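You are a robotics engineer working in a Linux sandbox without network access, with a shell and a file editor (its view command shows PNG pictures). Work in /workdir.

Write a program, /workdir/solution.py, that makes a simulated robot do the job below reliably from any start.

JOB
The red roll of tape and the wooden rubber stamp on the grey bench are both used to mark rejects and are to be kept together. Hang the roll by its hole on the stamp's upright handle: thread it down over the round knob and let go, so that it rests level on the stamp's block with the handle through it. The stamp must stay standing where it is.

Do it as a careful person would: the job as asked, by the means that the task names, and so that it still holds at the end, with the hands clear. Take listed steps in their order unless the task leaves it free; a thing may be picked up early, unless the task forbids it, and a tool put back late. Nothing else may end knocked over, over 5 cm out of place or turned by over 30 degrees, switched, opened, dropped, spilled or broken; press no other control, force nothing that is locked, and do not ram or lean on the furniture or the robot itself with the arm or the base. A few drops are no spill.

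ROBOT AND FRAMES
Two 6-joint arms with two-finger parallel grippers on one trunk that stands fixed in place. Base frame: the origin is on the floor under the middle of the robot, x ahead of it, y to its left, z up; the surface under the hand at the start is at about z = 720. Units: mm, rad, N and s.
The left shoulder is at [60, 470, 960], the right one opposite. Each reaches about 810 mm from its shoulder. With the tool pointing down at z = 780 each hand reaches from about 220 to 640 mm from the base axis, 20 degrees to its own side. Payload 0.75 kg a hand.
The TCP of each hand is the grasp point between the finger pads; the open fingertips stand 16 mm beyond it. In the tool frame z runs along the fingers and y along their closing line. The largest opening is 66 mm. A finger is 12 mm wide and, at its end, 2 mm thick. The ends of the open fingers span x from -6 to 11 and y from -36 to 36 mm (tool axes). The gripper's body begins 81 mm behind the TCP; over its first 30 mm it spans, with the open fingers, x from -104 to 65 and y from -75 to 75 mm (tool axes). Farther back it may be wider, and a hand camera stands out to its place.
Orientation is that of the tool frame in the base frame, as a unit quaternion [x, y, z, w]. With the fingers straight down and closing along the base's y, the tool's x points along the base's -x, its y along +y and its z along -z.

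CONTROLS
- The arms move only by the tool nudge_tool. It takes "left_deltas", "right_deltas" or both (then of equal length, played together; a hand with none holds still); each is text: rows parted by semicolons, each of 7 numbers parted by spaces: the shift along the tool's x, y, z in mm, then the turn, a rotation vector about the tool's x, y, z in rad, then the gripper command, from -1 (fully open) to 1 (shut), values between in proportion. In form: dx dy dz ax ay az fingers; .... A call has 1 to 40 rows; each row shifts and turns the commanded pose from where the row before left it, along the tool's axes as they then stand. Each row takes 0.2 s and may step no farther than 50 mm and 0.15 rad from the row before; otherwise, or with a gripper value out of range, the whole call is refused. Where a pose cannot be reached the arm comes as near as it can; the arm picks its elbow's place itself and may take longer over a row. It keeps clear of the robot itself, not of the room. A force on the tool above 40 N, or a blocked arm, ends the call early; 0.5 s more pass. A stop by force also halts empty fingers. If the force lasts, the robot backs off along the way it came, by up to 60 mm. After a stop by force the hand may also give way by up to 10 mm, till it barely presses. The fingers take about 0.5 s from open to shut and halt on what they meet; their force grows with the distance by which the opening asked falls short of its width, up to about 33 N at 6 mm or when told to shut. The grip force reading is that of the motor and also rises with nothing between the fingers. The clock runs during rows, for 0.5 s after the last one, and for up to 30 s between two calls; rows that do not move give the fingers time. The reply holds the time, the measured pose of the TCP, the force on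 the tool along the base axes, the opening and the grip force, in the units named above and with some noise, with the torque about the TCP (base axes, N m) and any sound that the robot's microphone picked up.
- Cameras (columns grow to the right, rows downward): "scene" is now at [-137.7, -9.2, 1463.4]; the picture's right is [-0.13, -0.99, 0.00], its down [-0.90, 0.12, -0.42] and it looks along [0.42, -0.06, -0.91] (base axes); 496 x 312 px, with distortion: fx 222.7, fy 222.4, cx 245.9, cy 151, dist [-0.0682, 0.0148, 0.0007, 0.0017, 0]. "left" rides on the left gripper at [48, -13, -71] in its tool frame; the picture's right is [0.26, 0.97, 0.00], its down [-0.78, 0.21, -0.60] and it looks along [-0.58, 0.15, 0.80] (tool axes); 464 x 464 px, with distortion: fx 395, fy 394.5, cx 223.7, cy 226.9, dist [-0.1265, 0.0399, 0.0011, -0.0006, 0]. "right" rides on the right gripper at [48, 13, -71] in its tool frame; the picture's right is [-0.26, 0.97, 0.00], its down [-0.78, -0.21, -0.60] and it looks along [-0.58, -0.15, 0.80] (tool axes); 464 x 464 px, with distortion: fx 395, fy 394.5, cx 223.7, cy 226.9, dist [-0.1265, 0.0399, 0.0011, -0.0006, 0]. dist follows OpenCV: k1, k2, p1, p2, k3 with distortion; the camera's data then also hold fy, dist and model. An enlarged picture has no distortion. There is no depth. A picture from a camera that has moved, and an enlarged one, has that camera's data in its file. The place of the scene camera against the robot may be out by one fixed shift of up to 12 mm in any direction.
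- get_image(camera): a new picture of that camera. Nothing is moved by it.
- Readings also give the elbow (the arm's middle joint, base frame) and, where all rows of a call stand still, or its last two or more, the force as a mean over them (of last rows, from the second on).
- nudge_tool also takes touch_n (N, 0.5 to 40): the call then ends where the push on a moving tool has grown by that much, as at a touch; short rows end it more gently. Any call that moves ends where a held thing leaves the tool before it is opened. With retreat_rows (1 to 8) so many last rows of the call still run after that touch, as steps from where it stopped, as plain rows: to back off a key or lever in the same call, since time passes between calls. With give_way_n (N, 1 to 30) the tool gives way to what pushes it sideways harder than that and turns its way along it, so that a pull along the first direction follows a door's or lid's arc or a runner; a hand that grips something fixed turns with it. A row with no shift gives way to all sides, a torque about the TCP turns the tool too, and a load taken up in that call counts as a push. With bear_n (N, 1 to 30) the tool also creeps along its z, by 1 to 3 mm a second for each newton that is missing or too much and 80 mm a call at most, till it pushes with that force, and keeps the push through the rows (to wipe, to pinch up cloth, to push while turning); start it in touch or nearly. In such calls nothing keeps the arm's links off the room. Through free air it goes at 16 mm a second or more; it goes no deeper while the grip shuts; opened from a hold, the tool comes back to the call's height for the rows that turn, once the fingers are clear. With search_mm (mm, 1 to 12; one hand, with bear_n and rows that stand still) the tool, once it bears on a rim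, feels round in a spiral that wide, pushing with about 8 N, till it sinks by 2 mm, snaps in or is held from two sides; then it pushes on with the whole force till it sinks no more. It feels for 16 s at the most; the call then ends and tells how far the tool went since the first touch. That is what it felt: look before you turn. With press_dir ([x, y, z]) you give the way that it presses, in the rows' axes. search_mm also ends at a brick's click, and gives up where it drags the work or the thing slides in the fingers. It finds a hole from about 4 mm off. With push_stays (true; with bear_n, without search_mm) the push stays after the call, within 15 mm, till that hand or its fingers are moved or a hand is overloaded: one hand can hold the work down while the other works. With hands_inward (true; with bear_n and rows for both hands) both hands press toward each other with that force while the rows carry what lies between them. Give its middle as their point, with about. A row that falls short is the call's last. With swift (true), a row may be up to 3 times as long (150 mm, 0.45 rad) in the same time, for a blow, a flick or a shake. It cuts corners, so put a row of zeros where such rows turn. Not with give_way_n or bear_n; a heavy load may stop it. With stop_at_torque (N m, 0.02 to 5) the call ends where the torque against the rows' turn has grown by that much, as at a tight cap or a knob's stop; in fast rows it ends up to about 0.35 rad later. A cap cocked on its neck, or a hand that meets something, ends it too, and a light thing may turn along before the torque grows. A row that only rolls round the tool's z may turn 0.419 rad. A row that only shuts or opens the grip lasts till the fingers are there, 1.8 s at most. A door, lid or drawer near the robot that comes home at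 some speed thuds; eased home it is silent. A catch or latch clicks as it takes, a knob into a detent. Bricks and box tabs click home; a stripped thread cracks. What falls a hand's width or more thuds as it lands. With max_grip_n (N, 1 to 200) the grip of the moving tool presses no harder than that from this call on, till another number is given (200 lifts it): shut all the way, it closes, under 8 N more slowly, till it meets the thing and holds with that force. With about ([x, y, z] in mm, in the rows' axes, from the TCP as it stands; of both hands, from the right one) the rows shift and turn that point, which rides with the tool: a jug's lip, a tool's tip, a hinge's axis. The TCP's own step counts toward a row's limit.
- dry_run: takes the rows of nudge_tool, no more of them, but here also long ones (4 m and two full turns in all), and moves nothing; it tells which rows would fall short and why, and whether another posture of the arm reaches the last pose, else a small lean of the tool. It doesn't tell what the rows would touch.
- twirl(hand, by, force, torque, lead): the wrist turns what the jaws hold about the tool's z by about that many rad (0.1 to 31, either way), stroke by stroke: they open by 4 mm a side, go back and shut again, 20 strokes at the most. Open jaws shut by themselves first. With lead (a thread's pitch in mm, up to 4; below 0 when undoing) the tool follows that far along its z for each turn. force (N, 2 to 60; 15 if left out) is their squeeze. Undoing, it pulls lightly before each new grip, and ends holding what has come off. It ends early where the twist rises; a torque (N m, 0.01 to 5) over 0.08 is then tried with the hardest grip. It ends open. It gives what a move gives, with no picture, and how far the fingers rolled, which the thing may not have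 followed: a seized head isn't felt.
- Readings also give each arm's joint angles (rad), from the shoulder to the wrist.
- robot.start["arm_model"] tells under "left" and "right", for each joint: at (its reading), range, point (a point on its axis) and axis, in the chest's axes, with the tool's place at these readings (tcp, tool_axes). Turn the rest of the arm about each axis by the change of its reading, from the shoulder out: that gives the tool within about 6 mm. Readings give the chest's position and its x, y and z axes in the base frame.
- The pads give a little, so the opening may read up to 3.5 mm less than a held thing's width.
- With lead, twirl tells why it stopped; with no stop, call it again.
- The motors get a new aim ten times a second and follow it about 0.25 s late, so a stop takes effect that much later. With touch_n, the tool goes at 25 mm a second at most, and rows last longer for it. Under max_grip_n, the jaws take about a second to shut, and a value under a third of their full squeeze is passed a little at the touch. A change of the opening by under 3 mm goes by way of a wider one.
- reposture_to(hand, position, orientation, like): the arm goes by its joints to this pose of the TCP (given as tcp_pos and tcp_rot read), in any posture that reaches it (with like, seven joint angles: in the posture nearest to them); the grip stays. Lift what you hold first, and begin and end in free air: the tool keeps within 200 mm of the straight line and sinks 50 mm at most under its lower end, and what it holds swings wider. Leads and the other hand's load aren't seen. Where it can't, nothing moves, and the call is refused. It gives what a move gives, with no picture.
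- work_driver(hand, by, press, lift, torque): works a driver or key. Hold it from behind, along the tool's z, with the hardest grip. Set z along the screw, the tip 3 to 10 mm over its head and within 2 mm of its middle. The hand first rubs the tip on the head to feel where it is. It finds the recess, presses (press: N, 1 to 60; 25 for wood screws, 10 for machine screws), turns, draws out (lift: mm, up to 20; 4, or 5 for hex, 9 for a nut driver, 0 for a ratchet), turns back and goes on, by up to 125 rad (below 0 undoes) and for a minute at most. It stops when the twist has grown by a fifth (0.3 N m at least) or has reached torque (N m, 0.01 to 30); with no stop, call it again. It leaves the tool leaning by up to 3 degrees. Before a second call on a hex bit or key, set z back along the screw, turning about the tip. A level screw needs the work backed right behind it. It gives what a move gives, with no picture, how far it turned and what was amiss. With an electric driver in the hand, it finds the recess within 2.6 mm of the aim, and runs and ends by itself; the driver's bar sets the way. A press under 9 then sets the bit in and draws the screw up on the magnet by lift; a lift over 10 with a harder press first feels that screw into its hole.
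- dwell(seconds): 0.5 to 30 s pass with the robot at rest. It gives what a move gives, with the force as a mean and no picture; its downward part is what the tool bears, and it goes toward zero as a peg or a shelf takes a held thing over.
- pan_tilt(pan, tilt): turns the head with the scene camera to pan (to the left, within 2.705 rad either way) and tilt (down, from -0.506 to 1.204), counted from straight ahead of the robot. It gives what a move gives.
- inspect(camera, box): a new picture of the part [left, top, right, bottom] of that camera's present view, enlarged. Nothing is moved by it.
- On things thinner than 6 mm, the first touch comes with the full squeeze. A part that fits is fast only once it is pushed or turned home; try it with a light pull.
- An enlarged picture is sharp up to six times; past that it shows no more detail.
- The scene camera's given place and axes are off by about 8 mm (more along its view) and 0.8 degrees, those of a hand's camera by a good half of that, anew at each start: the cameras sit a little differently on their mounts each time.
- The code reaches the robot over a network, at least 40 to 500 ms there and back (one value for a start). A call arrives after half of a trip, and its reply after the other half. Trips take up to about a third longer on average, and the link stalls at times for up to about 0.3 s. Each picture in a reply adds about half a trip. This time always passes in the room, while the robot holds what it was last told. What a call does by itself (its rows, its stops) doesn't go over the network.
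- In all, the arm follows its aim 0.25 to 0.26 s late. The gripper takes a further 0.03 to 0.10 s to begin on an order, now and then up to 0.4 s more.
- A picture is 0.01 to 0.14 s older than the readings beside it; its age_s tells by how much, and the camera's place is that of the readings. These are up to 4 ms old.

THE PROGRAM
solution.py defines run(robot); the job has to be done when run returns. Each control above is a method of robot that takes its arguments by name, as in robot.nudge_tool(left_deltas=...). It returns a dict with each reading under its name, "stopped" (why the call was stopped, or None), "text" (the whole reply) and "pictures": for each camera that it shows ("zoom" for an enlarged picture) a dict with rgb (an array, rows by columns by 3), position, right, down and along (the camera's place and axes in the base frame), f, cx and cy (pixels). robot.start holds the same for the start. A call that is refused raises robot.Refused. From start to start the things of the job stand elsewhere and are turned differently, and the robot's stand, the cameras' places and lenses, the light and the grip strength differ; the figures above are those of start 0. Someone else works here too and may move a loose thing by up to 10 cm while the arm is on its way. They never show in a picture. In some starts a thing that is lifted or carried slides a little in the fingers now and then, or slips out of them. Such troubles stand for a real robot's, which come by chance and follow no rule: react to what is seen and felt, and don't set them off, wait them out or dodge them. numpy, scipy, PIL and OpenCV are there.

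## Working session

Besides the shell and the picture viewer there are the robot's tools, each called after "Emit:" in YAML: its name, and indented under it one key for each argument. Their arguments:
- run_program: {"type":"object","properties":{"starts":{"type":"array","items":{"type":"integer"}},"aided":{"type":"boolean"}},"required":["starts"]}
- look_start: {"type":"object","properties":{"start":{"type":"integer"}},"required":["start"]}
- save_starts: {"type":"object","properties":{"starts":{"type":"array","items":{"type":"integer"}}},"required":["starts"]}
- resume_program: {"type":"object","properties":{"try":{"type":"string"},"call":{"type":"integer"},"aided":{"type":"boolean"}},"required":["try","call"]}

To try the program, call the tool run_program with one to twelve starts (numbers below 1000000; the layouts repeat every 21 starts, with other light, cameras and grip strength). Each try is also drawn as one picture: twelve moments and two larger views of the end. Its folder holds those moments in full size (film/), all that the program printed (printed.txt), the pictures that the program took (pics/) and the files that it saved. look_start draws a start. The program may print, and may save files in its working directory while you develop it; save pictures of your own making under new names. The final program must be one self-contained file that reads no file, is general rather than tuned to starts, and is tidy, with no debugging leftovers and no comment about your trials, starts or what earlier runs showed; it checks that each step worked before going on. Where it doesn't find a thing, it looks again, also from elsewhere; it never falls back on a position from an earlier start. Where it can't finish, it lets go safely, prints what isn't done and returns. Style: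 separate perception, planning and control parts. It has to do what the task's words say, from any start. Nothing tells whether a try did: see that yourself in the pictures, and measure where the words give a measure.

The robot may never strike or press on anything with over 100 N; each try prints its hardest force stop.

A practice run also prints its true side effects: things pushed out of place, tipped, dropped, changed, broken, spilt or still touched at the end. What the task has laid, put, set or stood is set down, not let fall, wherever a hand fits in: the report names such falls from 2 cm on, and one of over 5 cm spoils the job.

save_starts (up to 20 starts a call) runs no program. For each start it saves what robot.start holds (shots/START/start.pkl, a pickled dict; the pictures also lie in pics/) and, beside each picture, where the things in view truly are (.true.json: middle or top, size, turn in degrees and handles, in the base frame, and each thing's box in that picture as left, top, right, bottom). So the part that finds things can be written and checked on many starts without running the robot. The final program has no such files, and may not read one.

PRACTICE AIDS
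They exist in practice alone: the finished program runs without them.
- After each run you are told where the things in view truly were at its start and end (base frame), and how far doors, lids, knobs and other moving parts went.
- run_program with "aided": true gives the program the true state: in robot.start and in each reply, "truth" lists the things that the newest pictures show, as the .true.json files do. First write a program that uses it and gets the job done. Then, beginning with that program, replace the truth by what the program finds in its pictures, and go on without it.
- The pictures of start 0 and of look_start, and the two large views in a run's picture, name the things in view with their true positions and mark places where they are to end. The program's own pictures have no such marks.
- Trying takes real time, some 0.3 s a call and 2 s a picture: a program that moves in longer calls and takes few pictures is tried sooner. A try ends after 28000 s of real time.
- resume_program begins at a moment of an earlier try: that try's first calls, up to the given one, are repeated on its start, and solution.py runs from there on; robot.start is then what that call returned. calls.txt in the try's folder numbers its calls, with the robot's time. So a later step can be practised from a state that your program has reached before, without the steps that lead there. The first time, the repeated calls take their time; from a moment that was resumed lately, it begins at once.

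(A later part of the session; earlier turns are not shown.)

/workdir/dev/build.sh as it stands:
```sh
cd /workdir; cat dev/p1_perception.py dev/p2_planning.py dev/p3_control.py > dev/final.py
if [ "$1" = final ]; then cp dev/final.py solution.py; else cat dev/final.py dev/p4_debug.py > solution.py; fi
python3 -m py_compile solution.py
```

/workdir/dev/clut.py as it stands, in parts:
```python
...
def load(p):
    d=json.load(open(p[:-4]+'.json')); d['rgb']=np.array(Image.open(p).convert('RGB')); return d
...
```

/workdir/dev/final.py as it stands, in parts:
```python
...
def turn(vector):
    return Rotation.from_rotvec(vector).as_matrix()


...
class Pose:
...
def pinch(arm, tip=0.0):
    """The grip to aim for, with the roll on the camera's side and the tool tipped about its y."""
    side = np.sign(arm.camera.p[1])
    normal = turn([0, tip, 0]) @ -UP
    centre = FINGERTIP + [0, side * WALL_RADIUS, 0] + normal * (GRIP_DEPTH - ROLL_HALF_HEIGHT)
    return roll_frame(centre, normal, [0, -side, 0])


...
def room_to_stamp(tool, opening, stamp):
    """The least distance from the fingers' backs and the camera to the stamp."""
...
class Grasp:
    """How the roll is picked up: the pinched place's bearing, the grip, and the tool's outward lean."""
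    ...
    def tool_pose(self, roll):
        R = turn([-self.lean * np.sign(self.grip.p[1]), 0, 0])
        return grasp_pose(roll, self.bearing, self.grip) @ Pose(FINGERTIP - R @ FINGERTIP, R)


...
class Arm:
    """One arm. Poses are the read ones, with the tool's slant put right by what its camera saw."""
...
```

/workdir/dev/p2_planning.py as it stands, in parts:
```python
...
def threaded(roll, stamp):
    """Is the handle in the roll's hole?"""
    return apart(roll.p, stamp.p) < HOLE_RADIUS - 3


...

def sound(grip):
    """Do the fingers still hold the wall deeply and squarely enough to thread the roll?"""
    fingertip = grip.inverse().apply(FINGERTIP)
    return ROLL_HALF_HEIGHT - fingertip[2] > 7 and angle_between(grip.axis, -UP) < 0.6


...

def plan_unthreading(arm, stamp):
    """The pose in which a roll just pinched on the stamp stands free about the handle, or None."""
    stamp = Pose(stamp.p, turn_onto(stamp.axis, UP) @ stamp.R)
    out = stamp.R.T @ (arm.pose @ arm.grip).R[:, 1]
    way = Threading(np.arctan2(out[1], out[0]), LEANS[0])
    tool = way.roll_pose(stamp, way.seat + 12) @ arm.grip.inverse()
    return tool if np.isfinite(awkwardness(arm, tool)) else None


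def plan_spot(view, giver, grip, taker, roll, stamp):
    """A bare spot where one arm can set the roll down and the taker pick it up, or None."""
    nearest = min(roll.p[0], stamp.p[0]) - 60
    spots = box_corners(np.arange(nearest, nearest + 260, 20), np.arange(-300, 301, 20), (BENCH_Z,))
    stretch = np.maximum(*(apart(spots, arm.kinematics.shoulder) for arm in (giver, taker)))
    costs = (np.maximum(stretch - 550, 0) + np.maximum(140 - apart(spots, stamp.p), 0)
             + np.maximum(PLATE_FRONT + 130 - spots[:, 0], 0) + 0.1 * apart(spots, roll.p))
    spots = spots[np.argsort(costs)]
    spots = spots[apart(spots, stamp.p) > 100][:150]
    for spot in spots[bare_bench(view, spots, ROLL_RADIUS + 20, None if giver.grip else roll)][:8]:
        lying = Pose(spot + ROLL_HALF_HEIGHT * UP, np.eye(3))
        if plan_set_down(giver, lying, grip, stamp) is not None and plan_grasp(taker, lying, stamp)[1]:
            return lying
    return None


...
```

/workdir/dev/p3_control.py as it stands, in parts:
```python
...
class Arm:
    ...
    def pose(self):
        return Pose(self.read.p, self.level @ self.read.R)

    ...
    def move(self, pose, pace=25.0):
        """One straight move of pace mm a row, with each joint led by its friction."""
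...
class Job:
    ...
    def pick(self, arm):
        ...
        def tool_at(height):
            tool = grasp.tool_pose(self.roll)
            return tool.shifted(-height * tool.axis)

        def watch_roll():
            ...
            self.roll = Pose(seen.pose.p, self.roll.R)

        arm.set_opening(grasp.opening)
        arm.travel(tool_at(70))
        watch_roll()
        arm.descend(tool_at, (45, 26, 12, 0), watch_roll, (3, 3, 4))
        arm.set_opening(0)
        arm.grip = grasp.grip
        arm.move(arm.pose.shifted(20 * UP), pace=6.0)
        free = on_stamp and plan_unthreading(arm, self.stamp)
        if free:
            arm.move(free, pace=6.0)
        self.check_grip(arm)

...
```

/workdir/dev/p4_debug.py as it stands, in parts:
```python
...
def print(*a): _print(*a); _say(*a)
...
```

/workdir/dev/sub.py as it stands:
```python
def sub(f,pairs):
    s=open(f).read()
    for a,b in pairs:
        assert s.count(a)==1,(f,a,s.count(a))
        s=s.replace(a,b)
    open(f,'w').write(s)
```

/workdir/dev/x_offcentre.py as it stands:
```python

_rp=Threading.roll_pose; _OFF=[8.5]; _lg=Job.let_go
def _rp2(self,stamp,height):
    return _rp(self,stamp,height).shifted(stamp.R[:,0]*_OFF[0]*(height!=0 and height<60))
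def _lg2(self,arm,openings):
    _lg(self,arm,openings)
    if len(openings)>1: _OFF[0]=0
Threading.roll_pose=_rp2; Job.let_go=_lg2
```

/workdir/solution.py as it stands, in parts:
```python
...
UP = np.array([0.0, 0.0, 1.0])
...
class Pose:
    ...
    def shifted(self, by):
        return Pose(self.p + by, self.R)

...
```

Emit:
run_program:
  starts: [134,0,1,13,18,20]
  aided: true

```text
start 134: the program ran to its end; ended at 406 s after 244 calls; force stops 0; side effects: none; picture: runs/042_start134/film.png
truly, at the start (base frame, mm): roll of marking tape middle [248.0, -205.0, 729.0], turned -162.0 degrees; rubber stamp middle [333.0, 123.0, 759.0], turned 61.0 degrees; lid middle [543.0, 210.0, 930.0], turned -70.0 degrees; small white cup middle [443.0, 50.0, 759.0], turned -90.0 degrees; water bottle middle [543.0, 210.0, 826.0], turned -70.0 degrees; battery pack middle [483.0, -50.0, 731.0], turned -80.0 degrees; test button middle [492.0, -340.0, 772.0], slid to -0.0 (shut 0.0, open 4.0); circuit board middle [443.0, -170.0, 729.0], turned -86.0 degrees; flash button middle [492.0, -390.0, 772.0], slid to -0.0 (shut 0.0, open 4.0); battery pack middle [613.0, 15.0, 731.0], turned -95.0 degrees; hex key middle [518.0, -210.0, 722.0], turned -85.0 degrees; aluminium plate middle [433.0, 320.0, 721.0], turned -96.0 degrees; aluminium plate middle [533.0, 340.0, 721.0], turned -82.0 degrees; tester lid middle [628.0, -420.0, 800.0], turned to -0.0 degrees (shut 0.0, open 100.0); circuit board middle [683.0, 100.0, 729.0], turned 3.0 degrees; tester lid clamp middle [571.0, -518.0, 817.0], turned to 90.0 degrees (shut 0.0, open 90.0)
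truly, at the end (base frame, mm): roll of marking tape middle [331.0, 123.0, 746.0], turned -113.0 degrees; rubber stamp middle [328.0, 126.0, 759.0], turned 62.0 degrees; lid middle [543.0, 210.0, 930.0], turned -70.0 degrees; flash button middle [492.0, -390.0, 772.0], slid to -0.0 (shut 0.0, open 4.0); test button middle [492.0, -340.0, 772.0], slid to -0.0 (shut 0.0, open 4.0); aluminium plate middle [433.0, 320.0, 721.0], turned -96.0 degrees; inspect button middle [550.0, 470.0, 787.0], slid to -0.0 (shut 0.0, open 4.0); water bottle middle [543.0, 210.0, 826.0], turned -70.0 degrees; tester lid clamp middle [571.0, -518.0, 817.0], turned to 90.0 degrees (shut 0.0, open 90.0); aluminium plate middle [533.0, 340.0, 721.0], turned -82.0 degrees; engrave button middle [550.0, 550.0, 787.0], slid to -0.0 (shut 0.0, open 4.0); circuit board middle [443.0, -170.0, 729.0], turned -86.0 degrees; tester lid middle [628.0, -420.0, 800.0], turned to -0.0 degrees (shut 0.0, open 100.0); hex key middle [518.0, -210.0, 722.0], turned -85.0 degrees; reset button middle [630.0, 445.0, 787.0], slid to -0.0 (shut 0.0, open 4.0); sprung pin bed middle [630.0, -420.0, 768.0], slid to -0.0 (shut 0.0, open 1.0)
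truly, parts that move: test button slides from 0 (shut) to 4 (open) mm: -0 at the start, -0 to -0 on the way, -0 at the end; flash button slides from 0 (shut) to 4 (open) mm: -0 at the start, -0 to -0 on the way, -0 at the end; tester lid turns from 0 (shut) to 100 (open) degrees: -0 at the start, -0 to -0 on the way, -0 at the end; tester lid clamp turns from 0 (shut) to 90 (open) degrees: 90 at the start, 90 to 90 on the way, 90 at the end; inspect button slides from 0 (shut) to 4 (open) mm: -0 at the start, -0 to -0 on the way, -0 at the end; kitchen scale tare button slides from 0 (shut) to 2 (open) mm: -0 at the start, -0 to -0 on the way, -0 at the end; sprung pin bed slides from 0 (shut) to 1 (open) mm: -0 at the start, -0 to -0 on the way, -0 at the end; engrave button slides from 0 (shut) to 4 (open) mm: -0 at the start, -0 to -0 on the way, -0 at the end
Setback: the roll does not rest level on the block.
Setback: the roll has moved.
Setback: the roll has moved.
Done: the roll rests level on the stamp's block, with the handle through it.

start 0: the program ran to its end; ended at 211 s after 144 calls; force stops 0; side effects: none; picture: runs/042_start0/film.png
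truly, at the start (base frame, mm): roll of marking tape middle [341.0, -238.0, 729.0], turned 152.0 degrees; rubber stamp middle [367.0, 25.0, 759.0], turned 157.0 degrees; test button middle [492.0, -390.0, 772.0], slid to -0.0 (shut 0.0, open 4.0); circuit board middle [517.0, -220.0, 729.0], turned -86.0 degrees; lid middle [617.0, 160.0, 930.0], turned -70.0 degrees; flash button middle [492.0, -440.0, 772.0], slid to -0.0 (shut 0.0, open 4.0); small white cup middle [517.0, 0.0, 759.0], turned -90.0 degrees; hex key middle [592.0, -260.0, 722.0], turned -85.0 degrees; battery pack middle [557.0, -100.0, 731.0], turned -80.0 degrees; water bottle middle [617.0, 160.0, 826.0], turned -70.0 degrees; tester lid middle [628.0, -470.0, 800.0], turned to -0.0 degrees (shut 0.0, open 100.0)
truly, at the end (base frame, mm): roll of marking tape middle [372.0, 22.0, 746.0], turned 119.0 degrees; rubber stamp middle [370.0, 21.0, 759.0], turned 158.0 degrees; test button middle [492.0, -390.0, 772.0], slid to -0.0 (shut 0.0, open 4.0); flash button middle [492.0, -440.0, 772.0], slid to -0.0 (shut 0.0, open 4.0); inspect button middle [550.0, 420.0, 787.0], slid to -0.0 (shut 0.0, open 4.0); aluminium plate middle [507.0, 270.0, 721.0], turned -96.0 degrees; tester lid clamp middle [571.0, -568.0, 817.0], turned to 90.0 degrees (shut 0.0, open 90.0); circuit board middle [517.0, -220.0, 729.0], turned -86.0 degrees; reset button middle [630.0, 395.0, 787.0], slid to -0.0 (shut 0.0, open 4.0); lid middle [617.0, 160.0, 930.0], turned -70.0 degrees; main switch middle [550.0, 600.0, 791.0], turned to 0.0 degrees (shut 0.0, open 90.0); tester lid middle [628.0, -470.0, 800.0], turned to -0.0 degrees (shut 0.0, open 100.0); hex key middle [592.0, -260.0, 722.0], turned -85.0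 degrees; sprung pin bed middle [630.0, -470.0, 768.0], slid to -0.0 (shut 0.0, open 1.0); aluminium plate middle [607.0, 290.0, 721.0], turned -82.0 degrees; water bottle middle [617.0, 160.0, 826.0], turned -70.0 degrees
truly, parts that move: test button slides from 0 (shut) to 4 (open) mm: -0 at the start, -0 to -0 on the way, -0 at the end; flash button slides from 0 (shut) to 4 (open) mm: -0 at the start, -0 to -0 on the way, -0 at the end; tester lid turns from 0 (shut) to 100 (open) degrees: -0 at the start, -0 to -0 on the way, -0 at the end; inspect button slides from 0 (shut) to 4 (open) mm: -0 at the start, -0 to -0 on the way, -0 at the end; engrave button slides from 0 (shut) to 4 (open) mm: -0 at the start, -0 to -0 on the way, -0 at the end; main switch turns from 0 (shut) to 90 (open) degrees: 0 at the start, 0 to 0 on the way, 0 at the end; tester lid clamp turns from 0 (shut) to 90 (open) degrees: 90 at the start, 90 to 90 on the way, 90 at the end; sprung pin bed slides from 0 (shut) to 1 (open) mm: -0 at the start, -0 to -0 on the way, -0 at the end
Setback: the roll does not rest level on the block.
Done: the roll rests level on the stamp's block, with the handle through it.

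start 1: the program ran to its end; ended at 249 s after 158 calls; force stops 0; side effects: none; picture: runs/042_start1/film.png
truly, at the start (base frame, mm): roll of marking tape middle [326.0, -140.0, 729.0], turned -144.0 degrees; rubber stamp middle [314.0, -1.0, 759.0], turned -106.0 degrees; test button middle [492.0, -340.0, 772.0], slid to -0.0 (shut 0.0, open 4.0); flash button middle [492.0, -390.0, 772.0], slid to -0.0 (shut 0.0, open 4.0); circuit board middle [514.0, -170.0, 729.0], turned -86.0 degrees; tester lid clamp middle [571.0, -518.0, 817.0], turned to 90.0 degrees (shut 0.0, open 90.0); tester lid middle [628.0, -420.0, 800.0], turned to -0.0 degrees (shut 0.0, open 100.0); small white cup middle [514.0, 50.0, 759.0], turned -90.0 degrees; lid middle [614.0, 210.0, 930.0], turned -70.0 degrees; hex key middle [589.0, -210.0, 722.0], turned -85.0 degrees; sprung pin bed middle [630.0, -420.0, 768.0], slid to -0.0 (shut 0.0, open 1.0); battery pack middle [554.0, -50.0, 731.0], turned -80.0 degrees; water bottle middle [614.0, 210.0, 826.0], turned -70.0 degrees
truly, at the end (base frame, mm): roll of marking tape middle [320.0, 3.0, 746.0], turned 110.0 degrees; rubber stamp middle [319.0, 0.0, 759.0], turned -93.0 degrees; flash button middle [492.0, -390.0, 772.0], slid to -0.0 (shut 0.0, open 4.0); test button middle [492.0, -340.0, 772.0], slid to -0.0 (shut 0.0, open 4.0); inspect button middle [550.0, 470.0, 787.0], slid to -0.0 (shut 0.0, open 4.0); aluminium plate middle [504.0, 320.0, 721.0], turned -96.0 degrees; tester lid clamp middle [571.0, -518.0, 817.0], turned to 90.0 degrees (shut 0.0, open 90.0); lid middle [614.0, 210.0, 930.0], turned -70.0 degrees; engrave button middle [550.0, 550.0, 787.0], slid to -0.0 (shut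 0.0, open 4.0); tester lid middle [628.0, -420.0, 800.0], turned to -0.0 degrees (shut 0.0, open 100.0); reset button middle [630.0, 445.0, 787.0], slid to -0.0 (shut 0.0, open 4.0); circuit board middle [514.0, -170.0, 729.0], turned -86.0 degrees; sprung pin bed middle [630.0, -420.0, 768.0], slid to -0.0 (shut 0.0, open 1.0); water bottle middle [614.0, 210.0, 826.0], turned -70.0 degrees; aluminium plate middle [604.0, 340.0, 721.0], turned -82.0 degrees; hex key middle [589.0, -210.0, 722.0], turned -85.0 degrees
truly, parts that move: test button slides from 0 (shut) to 4 (open) mm: -0 at the start, -0 to -0 on the way, -0 at the end; flash button slides from 0 (shut) to 4 (open) mm: -0 at the start, -0 to -0 on the way, -0 at the end; tester lid clamp turns from 0 (shut) to 90 (open) degrees: 90 at the start, 90 to 90 on the way, 90 at the end; tester lid turns from 0 (shut) to 100 (open) degrees: -0 at the start, -0 to -0 on the way, -0 at the end; sprung pin bed slides from 0 (shut) to 1 (open) mm: -0 at the start, -0 to -0 on the way, -0 at the end; inspect button slides from 0 (shut) to 4 (open) mm: -0 at the start, -0 to -0 on the way, -0 at the end; engrave button slides from 0 (shut) to 4 (open) mm: -0 at the start, -0 to -0 on the way, -0 at the end; reset button slides from 0 (shut) to 4 (open) mm: -0 at the start, -0 to -0 on the way, -0 at the end
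Setback: the roll has moved.
Setback: the roll does not rest level on the block.
Done: the roll rests level on the stamp's block, with the handle through it.

start 13: the program ran to its end; ended at 89 s after 64 calls; force stops 0; side effects: none; picture: runs/042_start13/film.png
truly, at the start (base frame, mm): roll of marking tape middle [461.0, -80.0, 729.0], turned 158.0 degrees; rubber stamp middle [414.0, 83.0, 759.0], turned 24.0 degrees; small white cup middle [668.0, 100.0, 759.0], turned -90.0 degrees; test button middle [642.0, -290.0, 772.0], slid to -0.0 (shut 0.0, open 4.0)
truly, at the end (base frame, mm): roll of marking tape middle [409.0, 78.0, 746.0], turned -144.0 degrees; rubber stamp middle [412.0, 81.0, 759.0], turned 24.0 degrees; flash button middle [642.0, -340.0, 772.0], slid to -0.0 (shut 0.0, open 4.0); test button middle [642.0, -290.0, 772.0], slid to -0.0 (shut 0.0, open 4.0); aluminium plate middle [658.0, 370.0, 721.0], turned -96.0 degrees; tester lid clamp middle [721.0, -468.0, 817.0], turned to 90.0 degrees (shut 0.0, open 90.0)
truly, parts that move: test button slides from 0 (shut) to 4 (open) mm: -0 at the start, -0 to -0 on the way, -0 at the end; flash button slides from 0 (shut) to 4 (open) mm: -0 at the start, -0 to -0 on the way, -0 at the end; tester lid clamp turns from 0 (shut) to 90 (open) degrees: 90 at the start, 90 to 90 on the way, 90 at the end; inspect button slides from 0 (shut) to 4 (open) mm: -0 at the start, -0 to -0 on the way, -0 at the end; tester lid turns from 0 (shut) to 100 (open) degrees: -0 at the start, -0 to -0 on the way, -0 at the end; sprung pin bed slides from 0 (shut) to 1 (open) mm: -0 at the start, -0 to -0 on the way, -0 at the end
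Done: the roll rests level on the stamp's block, with the handle through it.

start 18: the program ran to its end; ended at 272 s after 196 calls; force stops 0; side effects: none; picture: runs/042_start18/film.png
truly, at the start (base frame, mm): roll of marking tape middle [299.0, -46.0, 729.0], turned 136.0 degrees; rubber stamp middle [436.0, 6.0, 759.0], turned -93.0 degrees; small white cup middle [480.0, 100.0, 759.0], turned -90.0 degrees; test button middle [542.0, -290.0, 772.0], slid to -0.0 (shut 0.0, open 4.0); lid middle [580.0, 260.0, 930.0], turned -70.0 degrees; flash button middle [542.0, -340.0, 772.0], slid to -0.0 (shut 0.0, open 4.0); circuit board middle [480.0, -120.0, 729.0], turned -86.0 degrees; battery pack middle [520.0, 0.0, 731.0], turned -80.0 degrees; water bottle middle [580.0, 260.0, 826.0], turned -70.0 degrees; hex key middle [555.0, -160.0, 722.0], turned -85.0 degrees; tester lid clamp middle [621.0, -468.0, 817.0], turned to 90.0 degrees (shut 0.0, open 90.0); tester lid middle [678.0, -370.0, 800.0], turned to -0.0 degrees (shut 0.0, open 100.0); aluminium plate middle [470.0, 370.0, 721.0], turned -96.0 degrees; sprung pin bed middle [680.0, -370.0, 768.0], slid to -0.0 (shut 0.0, open 1.0); battery pack middle [650.0, 65.0, 731.0], turned -95.0 degrees
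truly, at the end (base frame, mm): roll of marking tape middle [443.0, 13.0, 747.0], turned -91.0 degrees; rubber stamp middle [446.0, 10.0, 759.0], turned -98.0 degrees; lid middle [580.0, 260.0, 930.0], turned -70.0 degrees; aluminium plate middle [470.0, 370.0, 721.0], turned -96.0 degrees; flash button middle [542.0, -340.0, 772.0], slid to -0.0 (shut 0.0, open 4.0); test button middle [542.0, -290.0, 772.0], slid to -0.0 (shut 0.0, open 4.0); water bottle middle [580.0, 260.0, 826.0], turned -70.0 degrees; tester lid clamp middle [621.0, -468.0, 817.0], turned to 90.0 degrees (shut 0.0, open 90.0); aluminium plate middle [570.0, 390.0, 721.0], turned -82.0 degrees; inspect button middle [600.0, 520.0, 787.0], slid to -0.0 (shut 0.0, open 4.0); circuit board middle [480.0, -120.0, 729.0], turned -86.0 degrees; small white cup middle [480.0, 100.0, 759.0], turned -90.0 degrees; tester lid middle [678.0, -370.0, 800.0], turned to -0.0 degrees (shut 0.0, open 100.0); hex key middle [555.0, -160.0, 722.0], turned -85.0 degrees; engrave button middle [600.0, 600.0, 787.0], slid to -0.0 (shut 0.0, open 4.0); sprung pin bed middle [680.0, -370.0, 768.0], slid to -0.0 (shut 0.0, open 1.0)
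truly, parts that move: test button slides from 0 (shut) to 4 (open) mm: -0 at the start, -0 to -0 on the way, -0 at the end; flash button slides from 0 (shut) to 4 (open) mm: -0 at the start, -0 to -0 on the way, -0 at the end; tester lid clamp turns from 0 (shut) to 90 (open) degrees: 90 at the start, 90 to 90 on the way, 90 at the end; tester lid turns from 0 (shut) to 100 (open) degrees: -0 at the start, -0 to -0 on the way, -0 at the end; sprung pin bed slides from 0 (shut) to 1 (open) mm: -0 at the start, -0 to -0 on the way, -0 at the end; engrave button slides from 0 (shut) to 4 (open) mm: -0 at the start, -0 to -0 on the way, -0 at the end; reset button slides from 0 (shut) to 4 (open) mm: -0 at the start, -0 to -0 on the way, -0 at the end; inspect button slides from 0 (shut) to 4 (open) mm: -0 at the start, -0 to -0 on the way, -0 at the end
Setback: the roll does not rest level on the block.
Setback: the roll has moved.
Done: the roll rests level on the stamp's block, with the handle through it.

start 20: the program ran to its end; ended at 149 s after 117 calls; force stops 0; side effects: none; picture: runs/042_start20/film.png
truly, at the start (base frame, mm): roll of marking tape middle [295.0, -200.0, 729.0], turned -67.0 degrees; rubber stamp middle [416.0, 88.0, 759.0], turned -73.0 degrees; test button middle [542.0, -340.0, 772.0], slid to -0.0 (shut 0.0, open 4.0); small white cup middle [493.0, 50.0, 759.0], turned -90.0 degrees; lid middle [593.0, 210.0, 930.0], turned -70.0 degrees; flash button middle [542.0, -390.0, 772.0], slid to -0.0 (shut 0.0, open 4.0); circuit board middle [493.0, -170.0, 729.0], turned -86.0 degrees; hex key middle [568.0, -210.0, 722.0], turned -85.0 degrees; battery pack middle [533.0, -50.0, 731.0], turned -80.0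 degrees; water bottle middle [593.0, 210.0, 826.0], turned -70.0 degrees; tester lid middle [678.0, -420.0, 800.0], turned to -0.0 degrees (shut 0.0, open 100.0); tester lid clamp middle [621.0, -518.0, 817.0], turned to 90.0 degrees (shut 0.0, open 90.0); sprung pin bed middle [680.0, -420.0, 768.0], slid to -0.0 (shut 0.0, open 1.0); aluminium plate middle [483.0, 320.0, 721.0], turned -96.0 degrees; battery pack middle [663.0, 15.0, 731.0], turned -95.0 degrees
truly, at the end (base frame, mm): roll of marking tape middle [416.0, 81.0, 746.0], turned -77.0 degrees; rubber stamp middle [416.0, 80.0, 759.0], turned -80.0 degrees; flash button middle [542.0, -390.0, 772.0], slid to -0.0 (shut 0.0, open 4.0); test button middle [542.0, -340.0, 772.0], slid to -0.0 (shut 0.0, open 4.0); lid middle [593.0, 210.0, 930.0], turned -70.0 degrees; aluminium plate middle [483.0, 320.0, 721.0], turned -96.0 degrees; inspect button middle [600.0, 470.0, 787.0], slid to -0.0 (shut 0.0, open 4.0); water bottle middle [593.0, 210.0, 826.0], turned -70.0 degrees; tester lid clamp middle [621.0, -518.0, 817.0], turned to 90.0 degrees (shut 0.0, open 90.0); circuit board middle [493.0, -170.0, 729.0], turned -86.0 degrees; aluminium plate middle [583.0, 340.0, 721.0], turned -82.0 degrees; hex key middle [568.0, -210.0, 722.0], turned -85.0 degrees; tester lid middle [678.0, -420.0, 800.0], turned to -0.0 degrees (shut 0.0, open 100.0); reset button middle [680.0, 445.0, 787.0], slid to -0.0 (shut 0.0, open 4.0); sprung pin bed middle [680.0, -420.0, 768.0], slid to -0.0 (shut 0.0, open 1.0); small white cup middle [493.0, 50.0, 759.0], turned -90.0 degrees
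truly, parts that move: test button slides from 0 (shut) to 4 (open) mm: -0 at the start, -0 to -0 on the way, -0 at the end; flash button slides from 0 (shut) to 4 (open) mm: -0 at the start, -0 to -0 on the way, -0 at the end; tester lid turns from 0 (shut) to 100 (open) degrees: -0 at the start, -0 to -0 on the way, -0 at the end; tester lid clamp turns from 0 (shut) to 90 (open) degrees: 90 at the start, 90 to 90 on the way, 90 at the end; sprung pin bed slides from 0 (shut) to 1 (open) mm: -0 at the start, -0 to -0 on the way, -0 at the end; inspect button slides from 0 (shut) to 4 (open) mm: -0 at the start, -0 to -0 on the way, -0 at the end; engrave button slides from 0 (shut) to 4 (open) mm: -0 at the start, -0 to -0 on the way, -0 at the end; reset button slides from 0 (shut) to 4 (open) mm: -0 at the start, -0 to -0 on the way, -0 at the end
Setback: the roll does not rest level on the block.
Done: the roll rests level on the stamp's block, with the handle through it.
```

```bash
cd /workdir && cat > dev/stampmoves.py <<'E'
"""When does the stamp truly move?"""
import sys,glob,pickle,re,numpy as np
for pat in sys.argv[1:]:
  for d in sorted(glob.glob(f'runs/{pat}*')):
    L=pickle.load(open(d+'/log.pkl','rb')); D=open(d+'/dbg.txt').read().splitlines(); print('==',d)
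    last=None
    for i,(n,k,r) in enumerate(L):
        t={x['name'][:2]:x for x in r.get('truth') or [] if x['name'].startswith(('roll','rubber'))}
        for l in D:
            if l.startswith(f'[{i} ') and ('Setback' in l or 'RESULT' in l): print('     ',l[:120])
        if 'ru' not in t: continue
        s=np.r_[t['ru']['centre'][:2],t['ru']['yaw'],t['ru']['tilt']]
        if last is not None and np.abs(s-last).max()>1.1:
            side='left' if 'left_deltas' in k or k.get('camera')=='left' else 'right'
            print('  ',i,side,'d',s-last,'w',r.get(side+'_grip_width'),'tcp z',r.get(side+'_tcp_pos',[0,0,0])[2],'roll',t.get('ro',{}).get('centre'),t.get('ro',{}).get('tilt'))
            last=s
        if last is None: last=s
E
python3 dev/stampmoves.py 042
```

```text
== runs/042_start0
      [51 74s] RESULT [12.5 -1.4 -1.7] 17.8 T rel[-12.5   1.2   2. ] tilt 16 st[366.0, 26.0, 759.0] 0
      [53 76s] RESULT [12.2 -1.1  0.5] 16.1 T rel[-12.5   1.2   2. ] tilt 16 st[366.0, 26.0, 759.0] 0
      [53 76s] Setback: the roll does not rest level on the block.
      [56 84s] RESULT [12.6 -0.8 -0.3] 17.0 T rel[-12.5   1.2   2. ] tilt 16 st[366.0, 26.0, 759.0] 0
      [58 87s] RESULT [12.4 -2.2  0.8] 16.0 T rel[-12.5   1.2   2. ] tilt 16 st[366.0, 26.0, 759.0] 0
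   78 right d [ 1. -2.  2.  0.] w 12.0 tcp z 749.3 roll [379.0, 17.0, 747.0] 20
   79 right d [ 2. -2. -1.  0.] w 12.0 tcp z 766.3 roll [379.0, 17.0, 764.0] 20
      [143 207s] RESULT [3.4 2.  6.9] 1.8 T rel[-1.5 -1.7  9. ] tilt 0 st[370.0, 21.0, 759.0] 0
== runs/042_start1
      [17 32s] Setback: the roll has moved.
   59 right d [ 0. -4.  0.  0.] w 17.4 tcp z 758.8 roll [317.0, 6.0, 739.0] 16
      [67 105s] RESULT [11.7  0.2 -1.7] 17.7 T rel[-11.4  -0.1   2. ] tilt 16 st[314.0, -5.0, 759.0] 0
      [69 107s] RESULT [12.3 -0.  -1.9] 17.5 T rel[-11.4  -0.1   2. ] tilt 16 st[314.0, -5.0, 759.0] 0
      [69 107s] Setback: the roll does not rest level on the block.
      [71 110s] RESULT [11.9  0.2 -1.7] 18.1 T rel[-11.4  -0.1   2. ] tilt 16 st[314.0, -5.0, 759.0] 0
      [73 113s] RESULT [12.5  0.1 -2.3] 17.2 T rel[-11.4  -0.1   2. ] tilt 16 st[314.0, -5.0, 759.0] 0
   93 left d [1. 1. 6. 3.] w 11.9 tcp z 743.4 roll [320.0, 7.0, 746.0] 27
   94 left d [ 4.  4.  7. -3.] w 11.9 tcp z 760.2 roll [320.0, 6.0, 763.0] 27
      [157 245s] RESULT [ 4.8 -1.3  5.4] 0.1 T rel[-3.   0.8  9. ] tilt 0 st[319.0, 0.0, 759.0] 0
== runs/042_start13
   49 right d [-2. -2.  0.  0.] w 12.1 tcp z 786.6 roll [407.0, 79.0, 778.0] 20
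      [63 84s] RESULT [4.6 1.2 7.4] 2.6 T rel[-4.  -1.5  9. ] tilt 0 st[412.0, 81.0, 759.0] 0
== runs/042_start134
   80 left d [1. 3. 1. 0.] w 17.1 tcp z 749.7 roll [330.0, 115.0, 740.0] 16
      [88 147s] RESULT [12.6  0.6 -1.5] 17.3 T rel[-12.1  -0.7   2. ] tilt 16 st[334.0, 126.0, 759.0] 0
      [90 149s] RESULT [12.8  0.6 -2.2] 17.5 T rel[-12.1  -0.7   2. ] tilt 16 st[334.0, 126.0, 759.0] 0
      [90 149s] Setback: the roll does not rest level on the block.
      [92 152s] RESULT [12.7  0.7 -1.7] 17.4 T rel[-12.1  -0.7   2. ] tilt 16 st[334.0, 126.0, 759.0] 0
      [94 155s] RESULT [12.9  0.7 -2.5] 17.5 T rel[-12.1  -0.7   2. ] tilt 16 st[334.0, 126.0, 759.0] 0
   108 left d [-3.  2. -2.  0.] w 21.9 tcp z 750.8 roll [327.0, 116.0, 743.0] 22
      [114 186s] Setback: the roll has moved.
      [120 198s] RESULT [11.9  3.3  0.3] 14.7 T rel[-12.4  -2.5   2. ] tilt 16 st[331.0, 129.0, 759.0] 0
      [122 200s] RESULT [12.   3.6 -0.1] 15.3 T rel[-12.4  -2.5   2. ] tilt 16 st[331.0, 129.0, 759.0] 0
   140 right d [-2.  4.  2.  0.] w 21.9 tcp z 758.4 roll [326.0, 121.0, 742.0] 20
      [146 240s] Setback: the roll has moved.
      [152 250s] RESULT [12.3  2.1  0.6] 15.8 T rel[-12.5  -2.1   2. ] tilt 16 st[329.0, 132.0, 759.0] 0
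      [154 253s] RESULT [12.1  3.2 -0.5] 15.0 T rel[-12.5  -2.1   2. ] tilt 16 st[329.0, 132.0, 759.0] 0
   175 right d [ 0. -2.  0.  0.] w 11.4 tcp z 764.8 roll [325.0, 118.0, 755.0] 15
   177 right d [-1. -4.  0.  0.] w 11.4 tcp z 859.2 roll [325.0, 119.0, 849.0] 16
      [243 398s] RESULT [-4.1 -4.1  5.9] 0.2 T rel[-1.2 -4.1  9. ] tilt 0 st[328.0, 126.0, 759.0] 0
== runs/042_start18
   61 left d [2. 6. 2. 0.] w 17.1 tcp z 756.5 roll [436.0, 0.0, 739.0] 16
      [69 87s] RESULT [13.1 -1.4  2.9] 15.2 T rel[12.1 -1.6  2. ] tilt 16 st[437.0, 13.0, 759.0] 0
      [71 89s] RESULT [13.2 -1.4  3.1] 15.3 T rel[12.1 -1.6  2. ] tilt 16 st[437.0, 13.0, 759.0] 0
      [71 89s] Setback: the roll does not rest level on the block.
      [74 98s] RESULT [12.3 -0.9  0.9] 15.1 T rel[12.1 -1.6  2. ] tilt 16 st[437.0, 13.0, 759.0] 0
      [76 100s] RESULT [13.  -1.6  2.7] 15.7 T rel[12.1 -1.6  2. ] tilt 16 st[437.0, 13.0, 759.0] 0
   90 right d [ 7.  6. -3.  0.] w 22.2 tcp z 754.1 roll [441.0, 7.0, 743.0] 22
      [96 130s] Setback: the roll has moved.
   120 right d [-4. -2. -1.  0.] w 12.3 tcp z 756.0 roll [437.0, 4.0, 752.0] 15
   187 left d [ 5. -6. -3.  0.] w 17.7 tcp z 758.4 roll [443.0, 13.0, 747.0] 6
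      [195 268s] RESULT [3.9 1.5 9.7] 4.7 T rel[-2.6 -3.4 10. ] tilt 6 st[446.0, 10.0, 759.0] 0
== runs/042_start20
      [51 69s] RESULT [11.7 -1.6  1.1] 15.8 T rel[11.4 -0.3  2. ] tilt 16 st[416.0, 88.0, 759.0] 0
      [53 71s] RESULT [11.4 -1.9  1.6] 15.5 T rel[11.4 -0.3  2. ] tilt 16 st[416.0, 88.0, 759.0] 0
      [53 71s] Setback: the roll does not rest level on the block.
      [55 74s] RESULT [11.6 -1.7  1.2] 15.6 T rel[11.4 -0.3  2. ] tilt 16 st[416.0, 88.0, 759.0] 0
      [57 76s] RESULT [11.5 -2.1  1.4] 15.5 T rel[11.4 -0.3  2. ] tilt 16 st[416.0, 88.0, 759.0] 0
   73 right d [ 3. -1. -6.  0.] w 11.0 tcp z 753.1 roll [417.0, 75.0, 745.0] 23
   74 right d [-2. -4.  0.  3.] w 11.0 tcp z 764.6 roll [416.0, 74.0, 756.0] 23
   76 right d [-1. -3. -1. -3.] w 11.0 tcp z 862.3 roll [417.0, 75.0, 854.0] 23
      [116 145s] RESULT [2.4 0.6 6.6] 4.7 T rel[-1.   0.2  9. ] tilt 0 st[416.0, 80.0, 759.0] 0
```

```bash
cd /workdir && python3 - <<'E'
import sys,pickle; sys.path.insert(0,'dev')
from final import *
np.set_printoptions(precision=1,suppress=True,linewidth=200)
class R: pass
r=R(); r.start=pickle.load(open('shots/0/start.pkl','rb'))
st=Pose(np.zeros(3),np.eye(3)); roll=Pose(np.array([12,0,2.]),turn([0,np.radians(16),0]))
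for side in ('left',):
    a=Arm(r,side)
    B=np.arange(-180,180,15); print('    ',B)
    for op in (22,20):
      for lean in (0,0.1,0.15,0.2,0.3):
        print(op,lean,np.array([room_to_stamp(Grasp(np.radians(b),pinch(a),lean,op).tool_pose(roll),op,st) for b in B]).round().astype(int))
E
grep -n "Setback\|move\|grip" runs/042_start134/dbg.txt | sed -n '/does not rest/,/has moved/p' | cut -c1-190 | head -40
```

```text
     [-180 -165 -150 -135 -120 -105  -90  -75  -60  -45  -30  -15    0   15   30   45   60   75   90  105  120  135  150  165]
22 0 [ -6  -4  -4  -7  -9 -11 -11  -6  -1  -3  -3  -3  -1  -3  -3  -3  -1  -4  -6  -7  -6  -6  -6  -3]
22 0.1 [ -5  -4  -6 -10 -13 -10  -6  -1  -1  -2  -3  -2   0  -2  -3  -2  -1   1  -3  -6  -8  -8  -8  -3]
22 0.15 [ -6  -5  -7 -11 -13  -9  -3   2   0  -2  -2  -1   1  -1  -2  -2   0   3  -1  -5  -9 -10  -9  -4]
22 0.2 [ -7  -6  -8 -13 -12  -7  -1   3   1  -2  -2  -1   1  -1  -2  -2   0   3   1  -4  -8 -11 -10  -5]
22 0.3 [-10 -10 -11 -13  -8  -2   4   4   2  -1  -1   0   2   0  -1  -1   2   4   5   0  -5 -11 -14  -8]
20 0 [ -6  -3  -4  -8 -10 -11 -10  -5   0  -2  -3  -2   0  -2  -2  -2  -1  -3  -6  -7  -7  -6  -7  -3]
20 0.1 [ -6  -5  -6 -11 -13 -10  -5   0   0  -2  -2  -1   1  -1  -2  -2   0   2  -2  -6  -9  -9  -8  -4]
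20 0.15 [ -7  -6  -7 -12 -13  -8  -2   2   0  -2  -1  -1   2  -1  -1  -2   0   4   0  -5  -9 -10  -9  -5]
20 0.2 [ -8  -7  -9 -14 -11  -6   0   4   1  -1  -1   0   2   0  -1  -1   1   4   2  -3  -8 -11 -11  -6]
20 0.3 [-11 -11 -11 -12  -7  -1   4   5   2  -1  -1   0   2   0  -1  -1   1   5   6   1  -4 -10 -14  -9]
120:[90 149s] Setback: the roll does not rest level on the block.
121:[91 152s] move left [369.3 146.2 850. ] err [0.8 1.9 1.1] b [ 3 -7  2 -2 -4 11] T 
126:[93 155s] move left [383.9 163.8 893.6] err [-1.3 -2.4 -2.2] b [-1 -8 -4 -7  8 -3] T 
130:[95 158s] move left [357.2  99.  850. ] err [ 1.7 -0.8  2. ] b [  0 -10   8  -4   1  -4] T 
133:[99 163s] move left [365.3  57.  860. ] err [ 2.1  1.  -0.5] b [  1 -18  21   5  -7  -5] T 
134:[100 165s] move left [365.3  57.  808.4] err [-0.4  0.6 -0.1] b [  1 -23  29   5 -18   6] T [([329.0, 115.0, 739.0], 16), ([334.0, 126.0, 759.0], 0)]
136:[102 168s] move left [362.3  66.5 784.5] err [-2.2  0.6 -1.2] b [  0 -19  15   3 -11   6] T [([329.0, 115.0, 739.0], 16), ([334.0, 126.0, 759.0], 0)]
138:[104 170s] move left [359.5  73.7 767.4] err [-1.3  0.6 -0.6] b [  0 -15   5  -2  -5   5] T [([329.0, 115.0, 739.0], 16), ([334.0, 126.0, 759.0], 0)]
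140:[106 172s] move left [357.9  79.2 754.8] err [ 1.8 -2.7  5.3] b [ -1 -11  19   0 -14   6] T [([329.0, 115.0, 739.0], 16), ([334.0, 126.0, 759.0], 0)]
142:[108 175s] move left [356.2  83.6 744. ] err [ 1.1 -2.7  6.8] b [ -3 -11  14   2 -10   5] T [([327.0, 116.0, 743.0], 22), ([331.0, 128.0, 759.0], 0)]
145:[110 178s] move left [358.   77.6 761.8] err [ 0.2  2.7 -4.3] b [ -2 -10  -3   1   7   2] T [([327.0, 117.0, 739.0], 16), ([331.0, 129.0, 759.0], 0)]
146:[111 180s] move left [359.2  74.3 779.5] err [ 1.9  0.5 -0.7] b [  2 -16   6   1   2  -4] T [([327.0, 117.0, 739.0], 16), ([331.0, 129.0, 759.0], 0)]
147:[112 182s] move left [361.1  68.9 808.9] err [0.5 0.6 0.3] b [  3 -14   4   0   4  -8] T [([327.0, 117.0, 739.0], 16), ([331.0, 129.0, 759.0], 0)]
148:[113 184s] move left [361.6  69.5 860. ] err [-0.9 -0.6 -0.2] b [  3 -14   4  -2   4  -9] T 
149:[114 186s] Setback: the roll has moved.
```

```bash
cd /workdir && PYTHONPATH=dev python3 - <<'E'
from sub import sub
import re
sub('dev/p3_control.py',[
('''            tool = grasp.tool_pose(self.roll)
            return tool.shifted(-height * tool.axis)
''','''            return grasp.tool_pose(self.roll).shifted(height * self.roll.axis)
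'''),
('''        arm.move(arm.pose.shifted(20 * UP), pace=6.0)
        free = on_stamp and plan_unthreading(arm, self.stamp)
        if free:
            arm.move(free, pace=6.0)
''','''        for pose in plan_lift(arm.pose, arm.grip, self.stamp):
            arm.move(pose, pace=6.0)
'''),
])
s=open('dev/p2_planning.py').read()
a=s.index('def plan_unthreading'); b=s.index('def plan_spot')
s=s[:a]+s[b:]
s=s.replace('''def sound(grip):''','''def plan_lift(tool, grip, stamp):
    """The poses that lift a roll just pinched. On the stamp: off the block, then centred below the knob."""
    roll = tool @ grip
    if not threaded(roll, stamp):
        return [tool.shifted(20 * UP)]
    return [tool.shifted(11 * UP), tool.shifted(stamp.p + 26 * UP - roll.p)]


def sound(grip):''')
open('dev/p2_planning.py','w').write(s)
E
sh dev/build.sh && cat dev/x_offcentre.py >> solution.py && python3 -m py_compile solution.py && grep -n "unthreading" dev/p*.py; sed -n '/def pick/,/def let_go/p' dev/p3_control.py
```

```text
    def pick(self, arm):
        """Pinch the roll's wall and lift it a little."""
        grasp = plan_grasp(arm, self.roll, self.stamp)[1]
        self.roll = self.examine(arm, ROLL, self.roll, grasp and grasp.tool_pose(self.roll))
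        if self.roll is None:
            raise Setback("the roll is no longer where it was")
        if apart(self.roll.p, self.stamp.p) < 120:
            view = arm.look()
            view.place_roll(self.roll)
            seen = track(STAMP, view, self.stamp, leeway(8, 4, 0.1, 0.1)) or find(STAMP, view)
            self.stamp = seen.pose if seen else self.stamp
        grasp = plan_grasp(arm, self.roll, self.stamp)[1]
        if grasp is None:
            raise Setback(f"the {arm.side} hand cannot get at the roll")
        on_stamp = threaded(self.roll, self.stamp)

        def tool_at(height):
            return grasp.tool_pose(self.roll).shifted(height * self.roll.axis)

        def watch_roll():
            close = np.linalg.norm(arm.pose.p - tool_at(0).p) < 20
            sigma = leeway(2, 1, 0.005, 0.1) if close else leeway(6, 3, 0.01, 0.1)
            view = arm.look()
            seen = track(ROLL, view, self.roll, sigma) or find(ROLL, view)
            if seen is None or np.linalg.norm(seen.pose.p - self.roll.p) > 20:
                self.roll = None
                arm.shun_this_pose()
                arm.withdraw()
                raise Setback("the roll has moved")
            if on_stamp:
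                self.stamp = self.stamp.shifted(seen.pose.p - self.roll.p)
            self.roll = Pose(seen.pose.p, self.roll.R)

        arm.set_opening(grasp.opening)
        arm.travel(tool_at(70))
        watch_roll()
        arm.descend(tool_at, (45, 26, 12, 0), watch_roll, (3, 3, 4))
        arm.set_opening(0)
        arm.grip = grasp.grip
        for pose in plan_lift(arm.pose, arm.grip, self.stamp):
            arm.move(pose, pace=6.0)
        self.check_grip(arm)

    def let_go(self, arm, openings):
```

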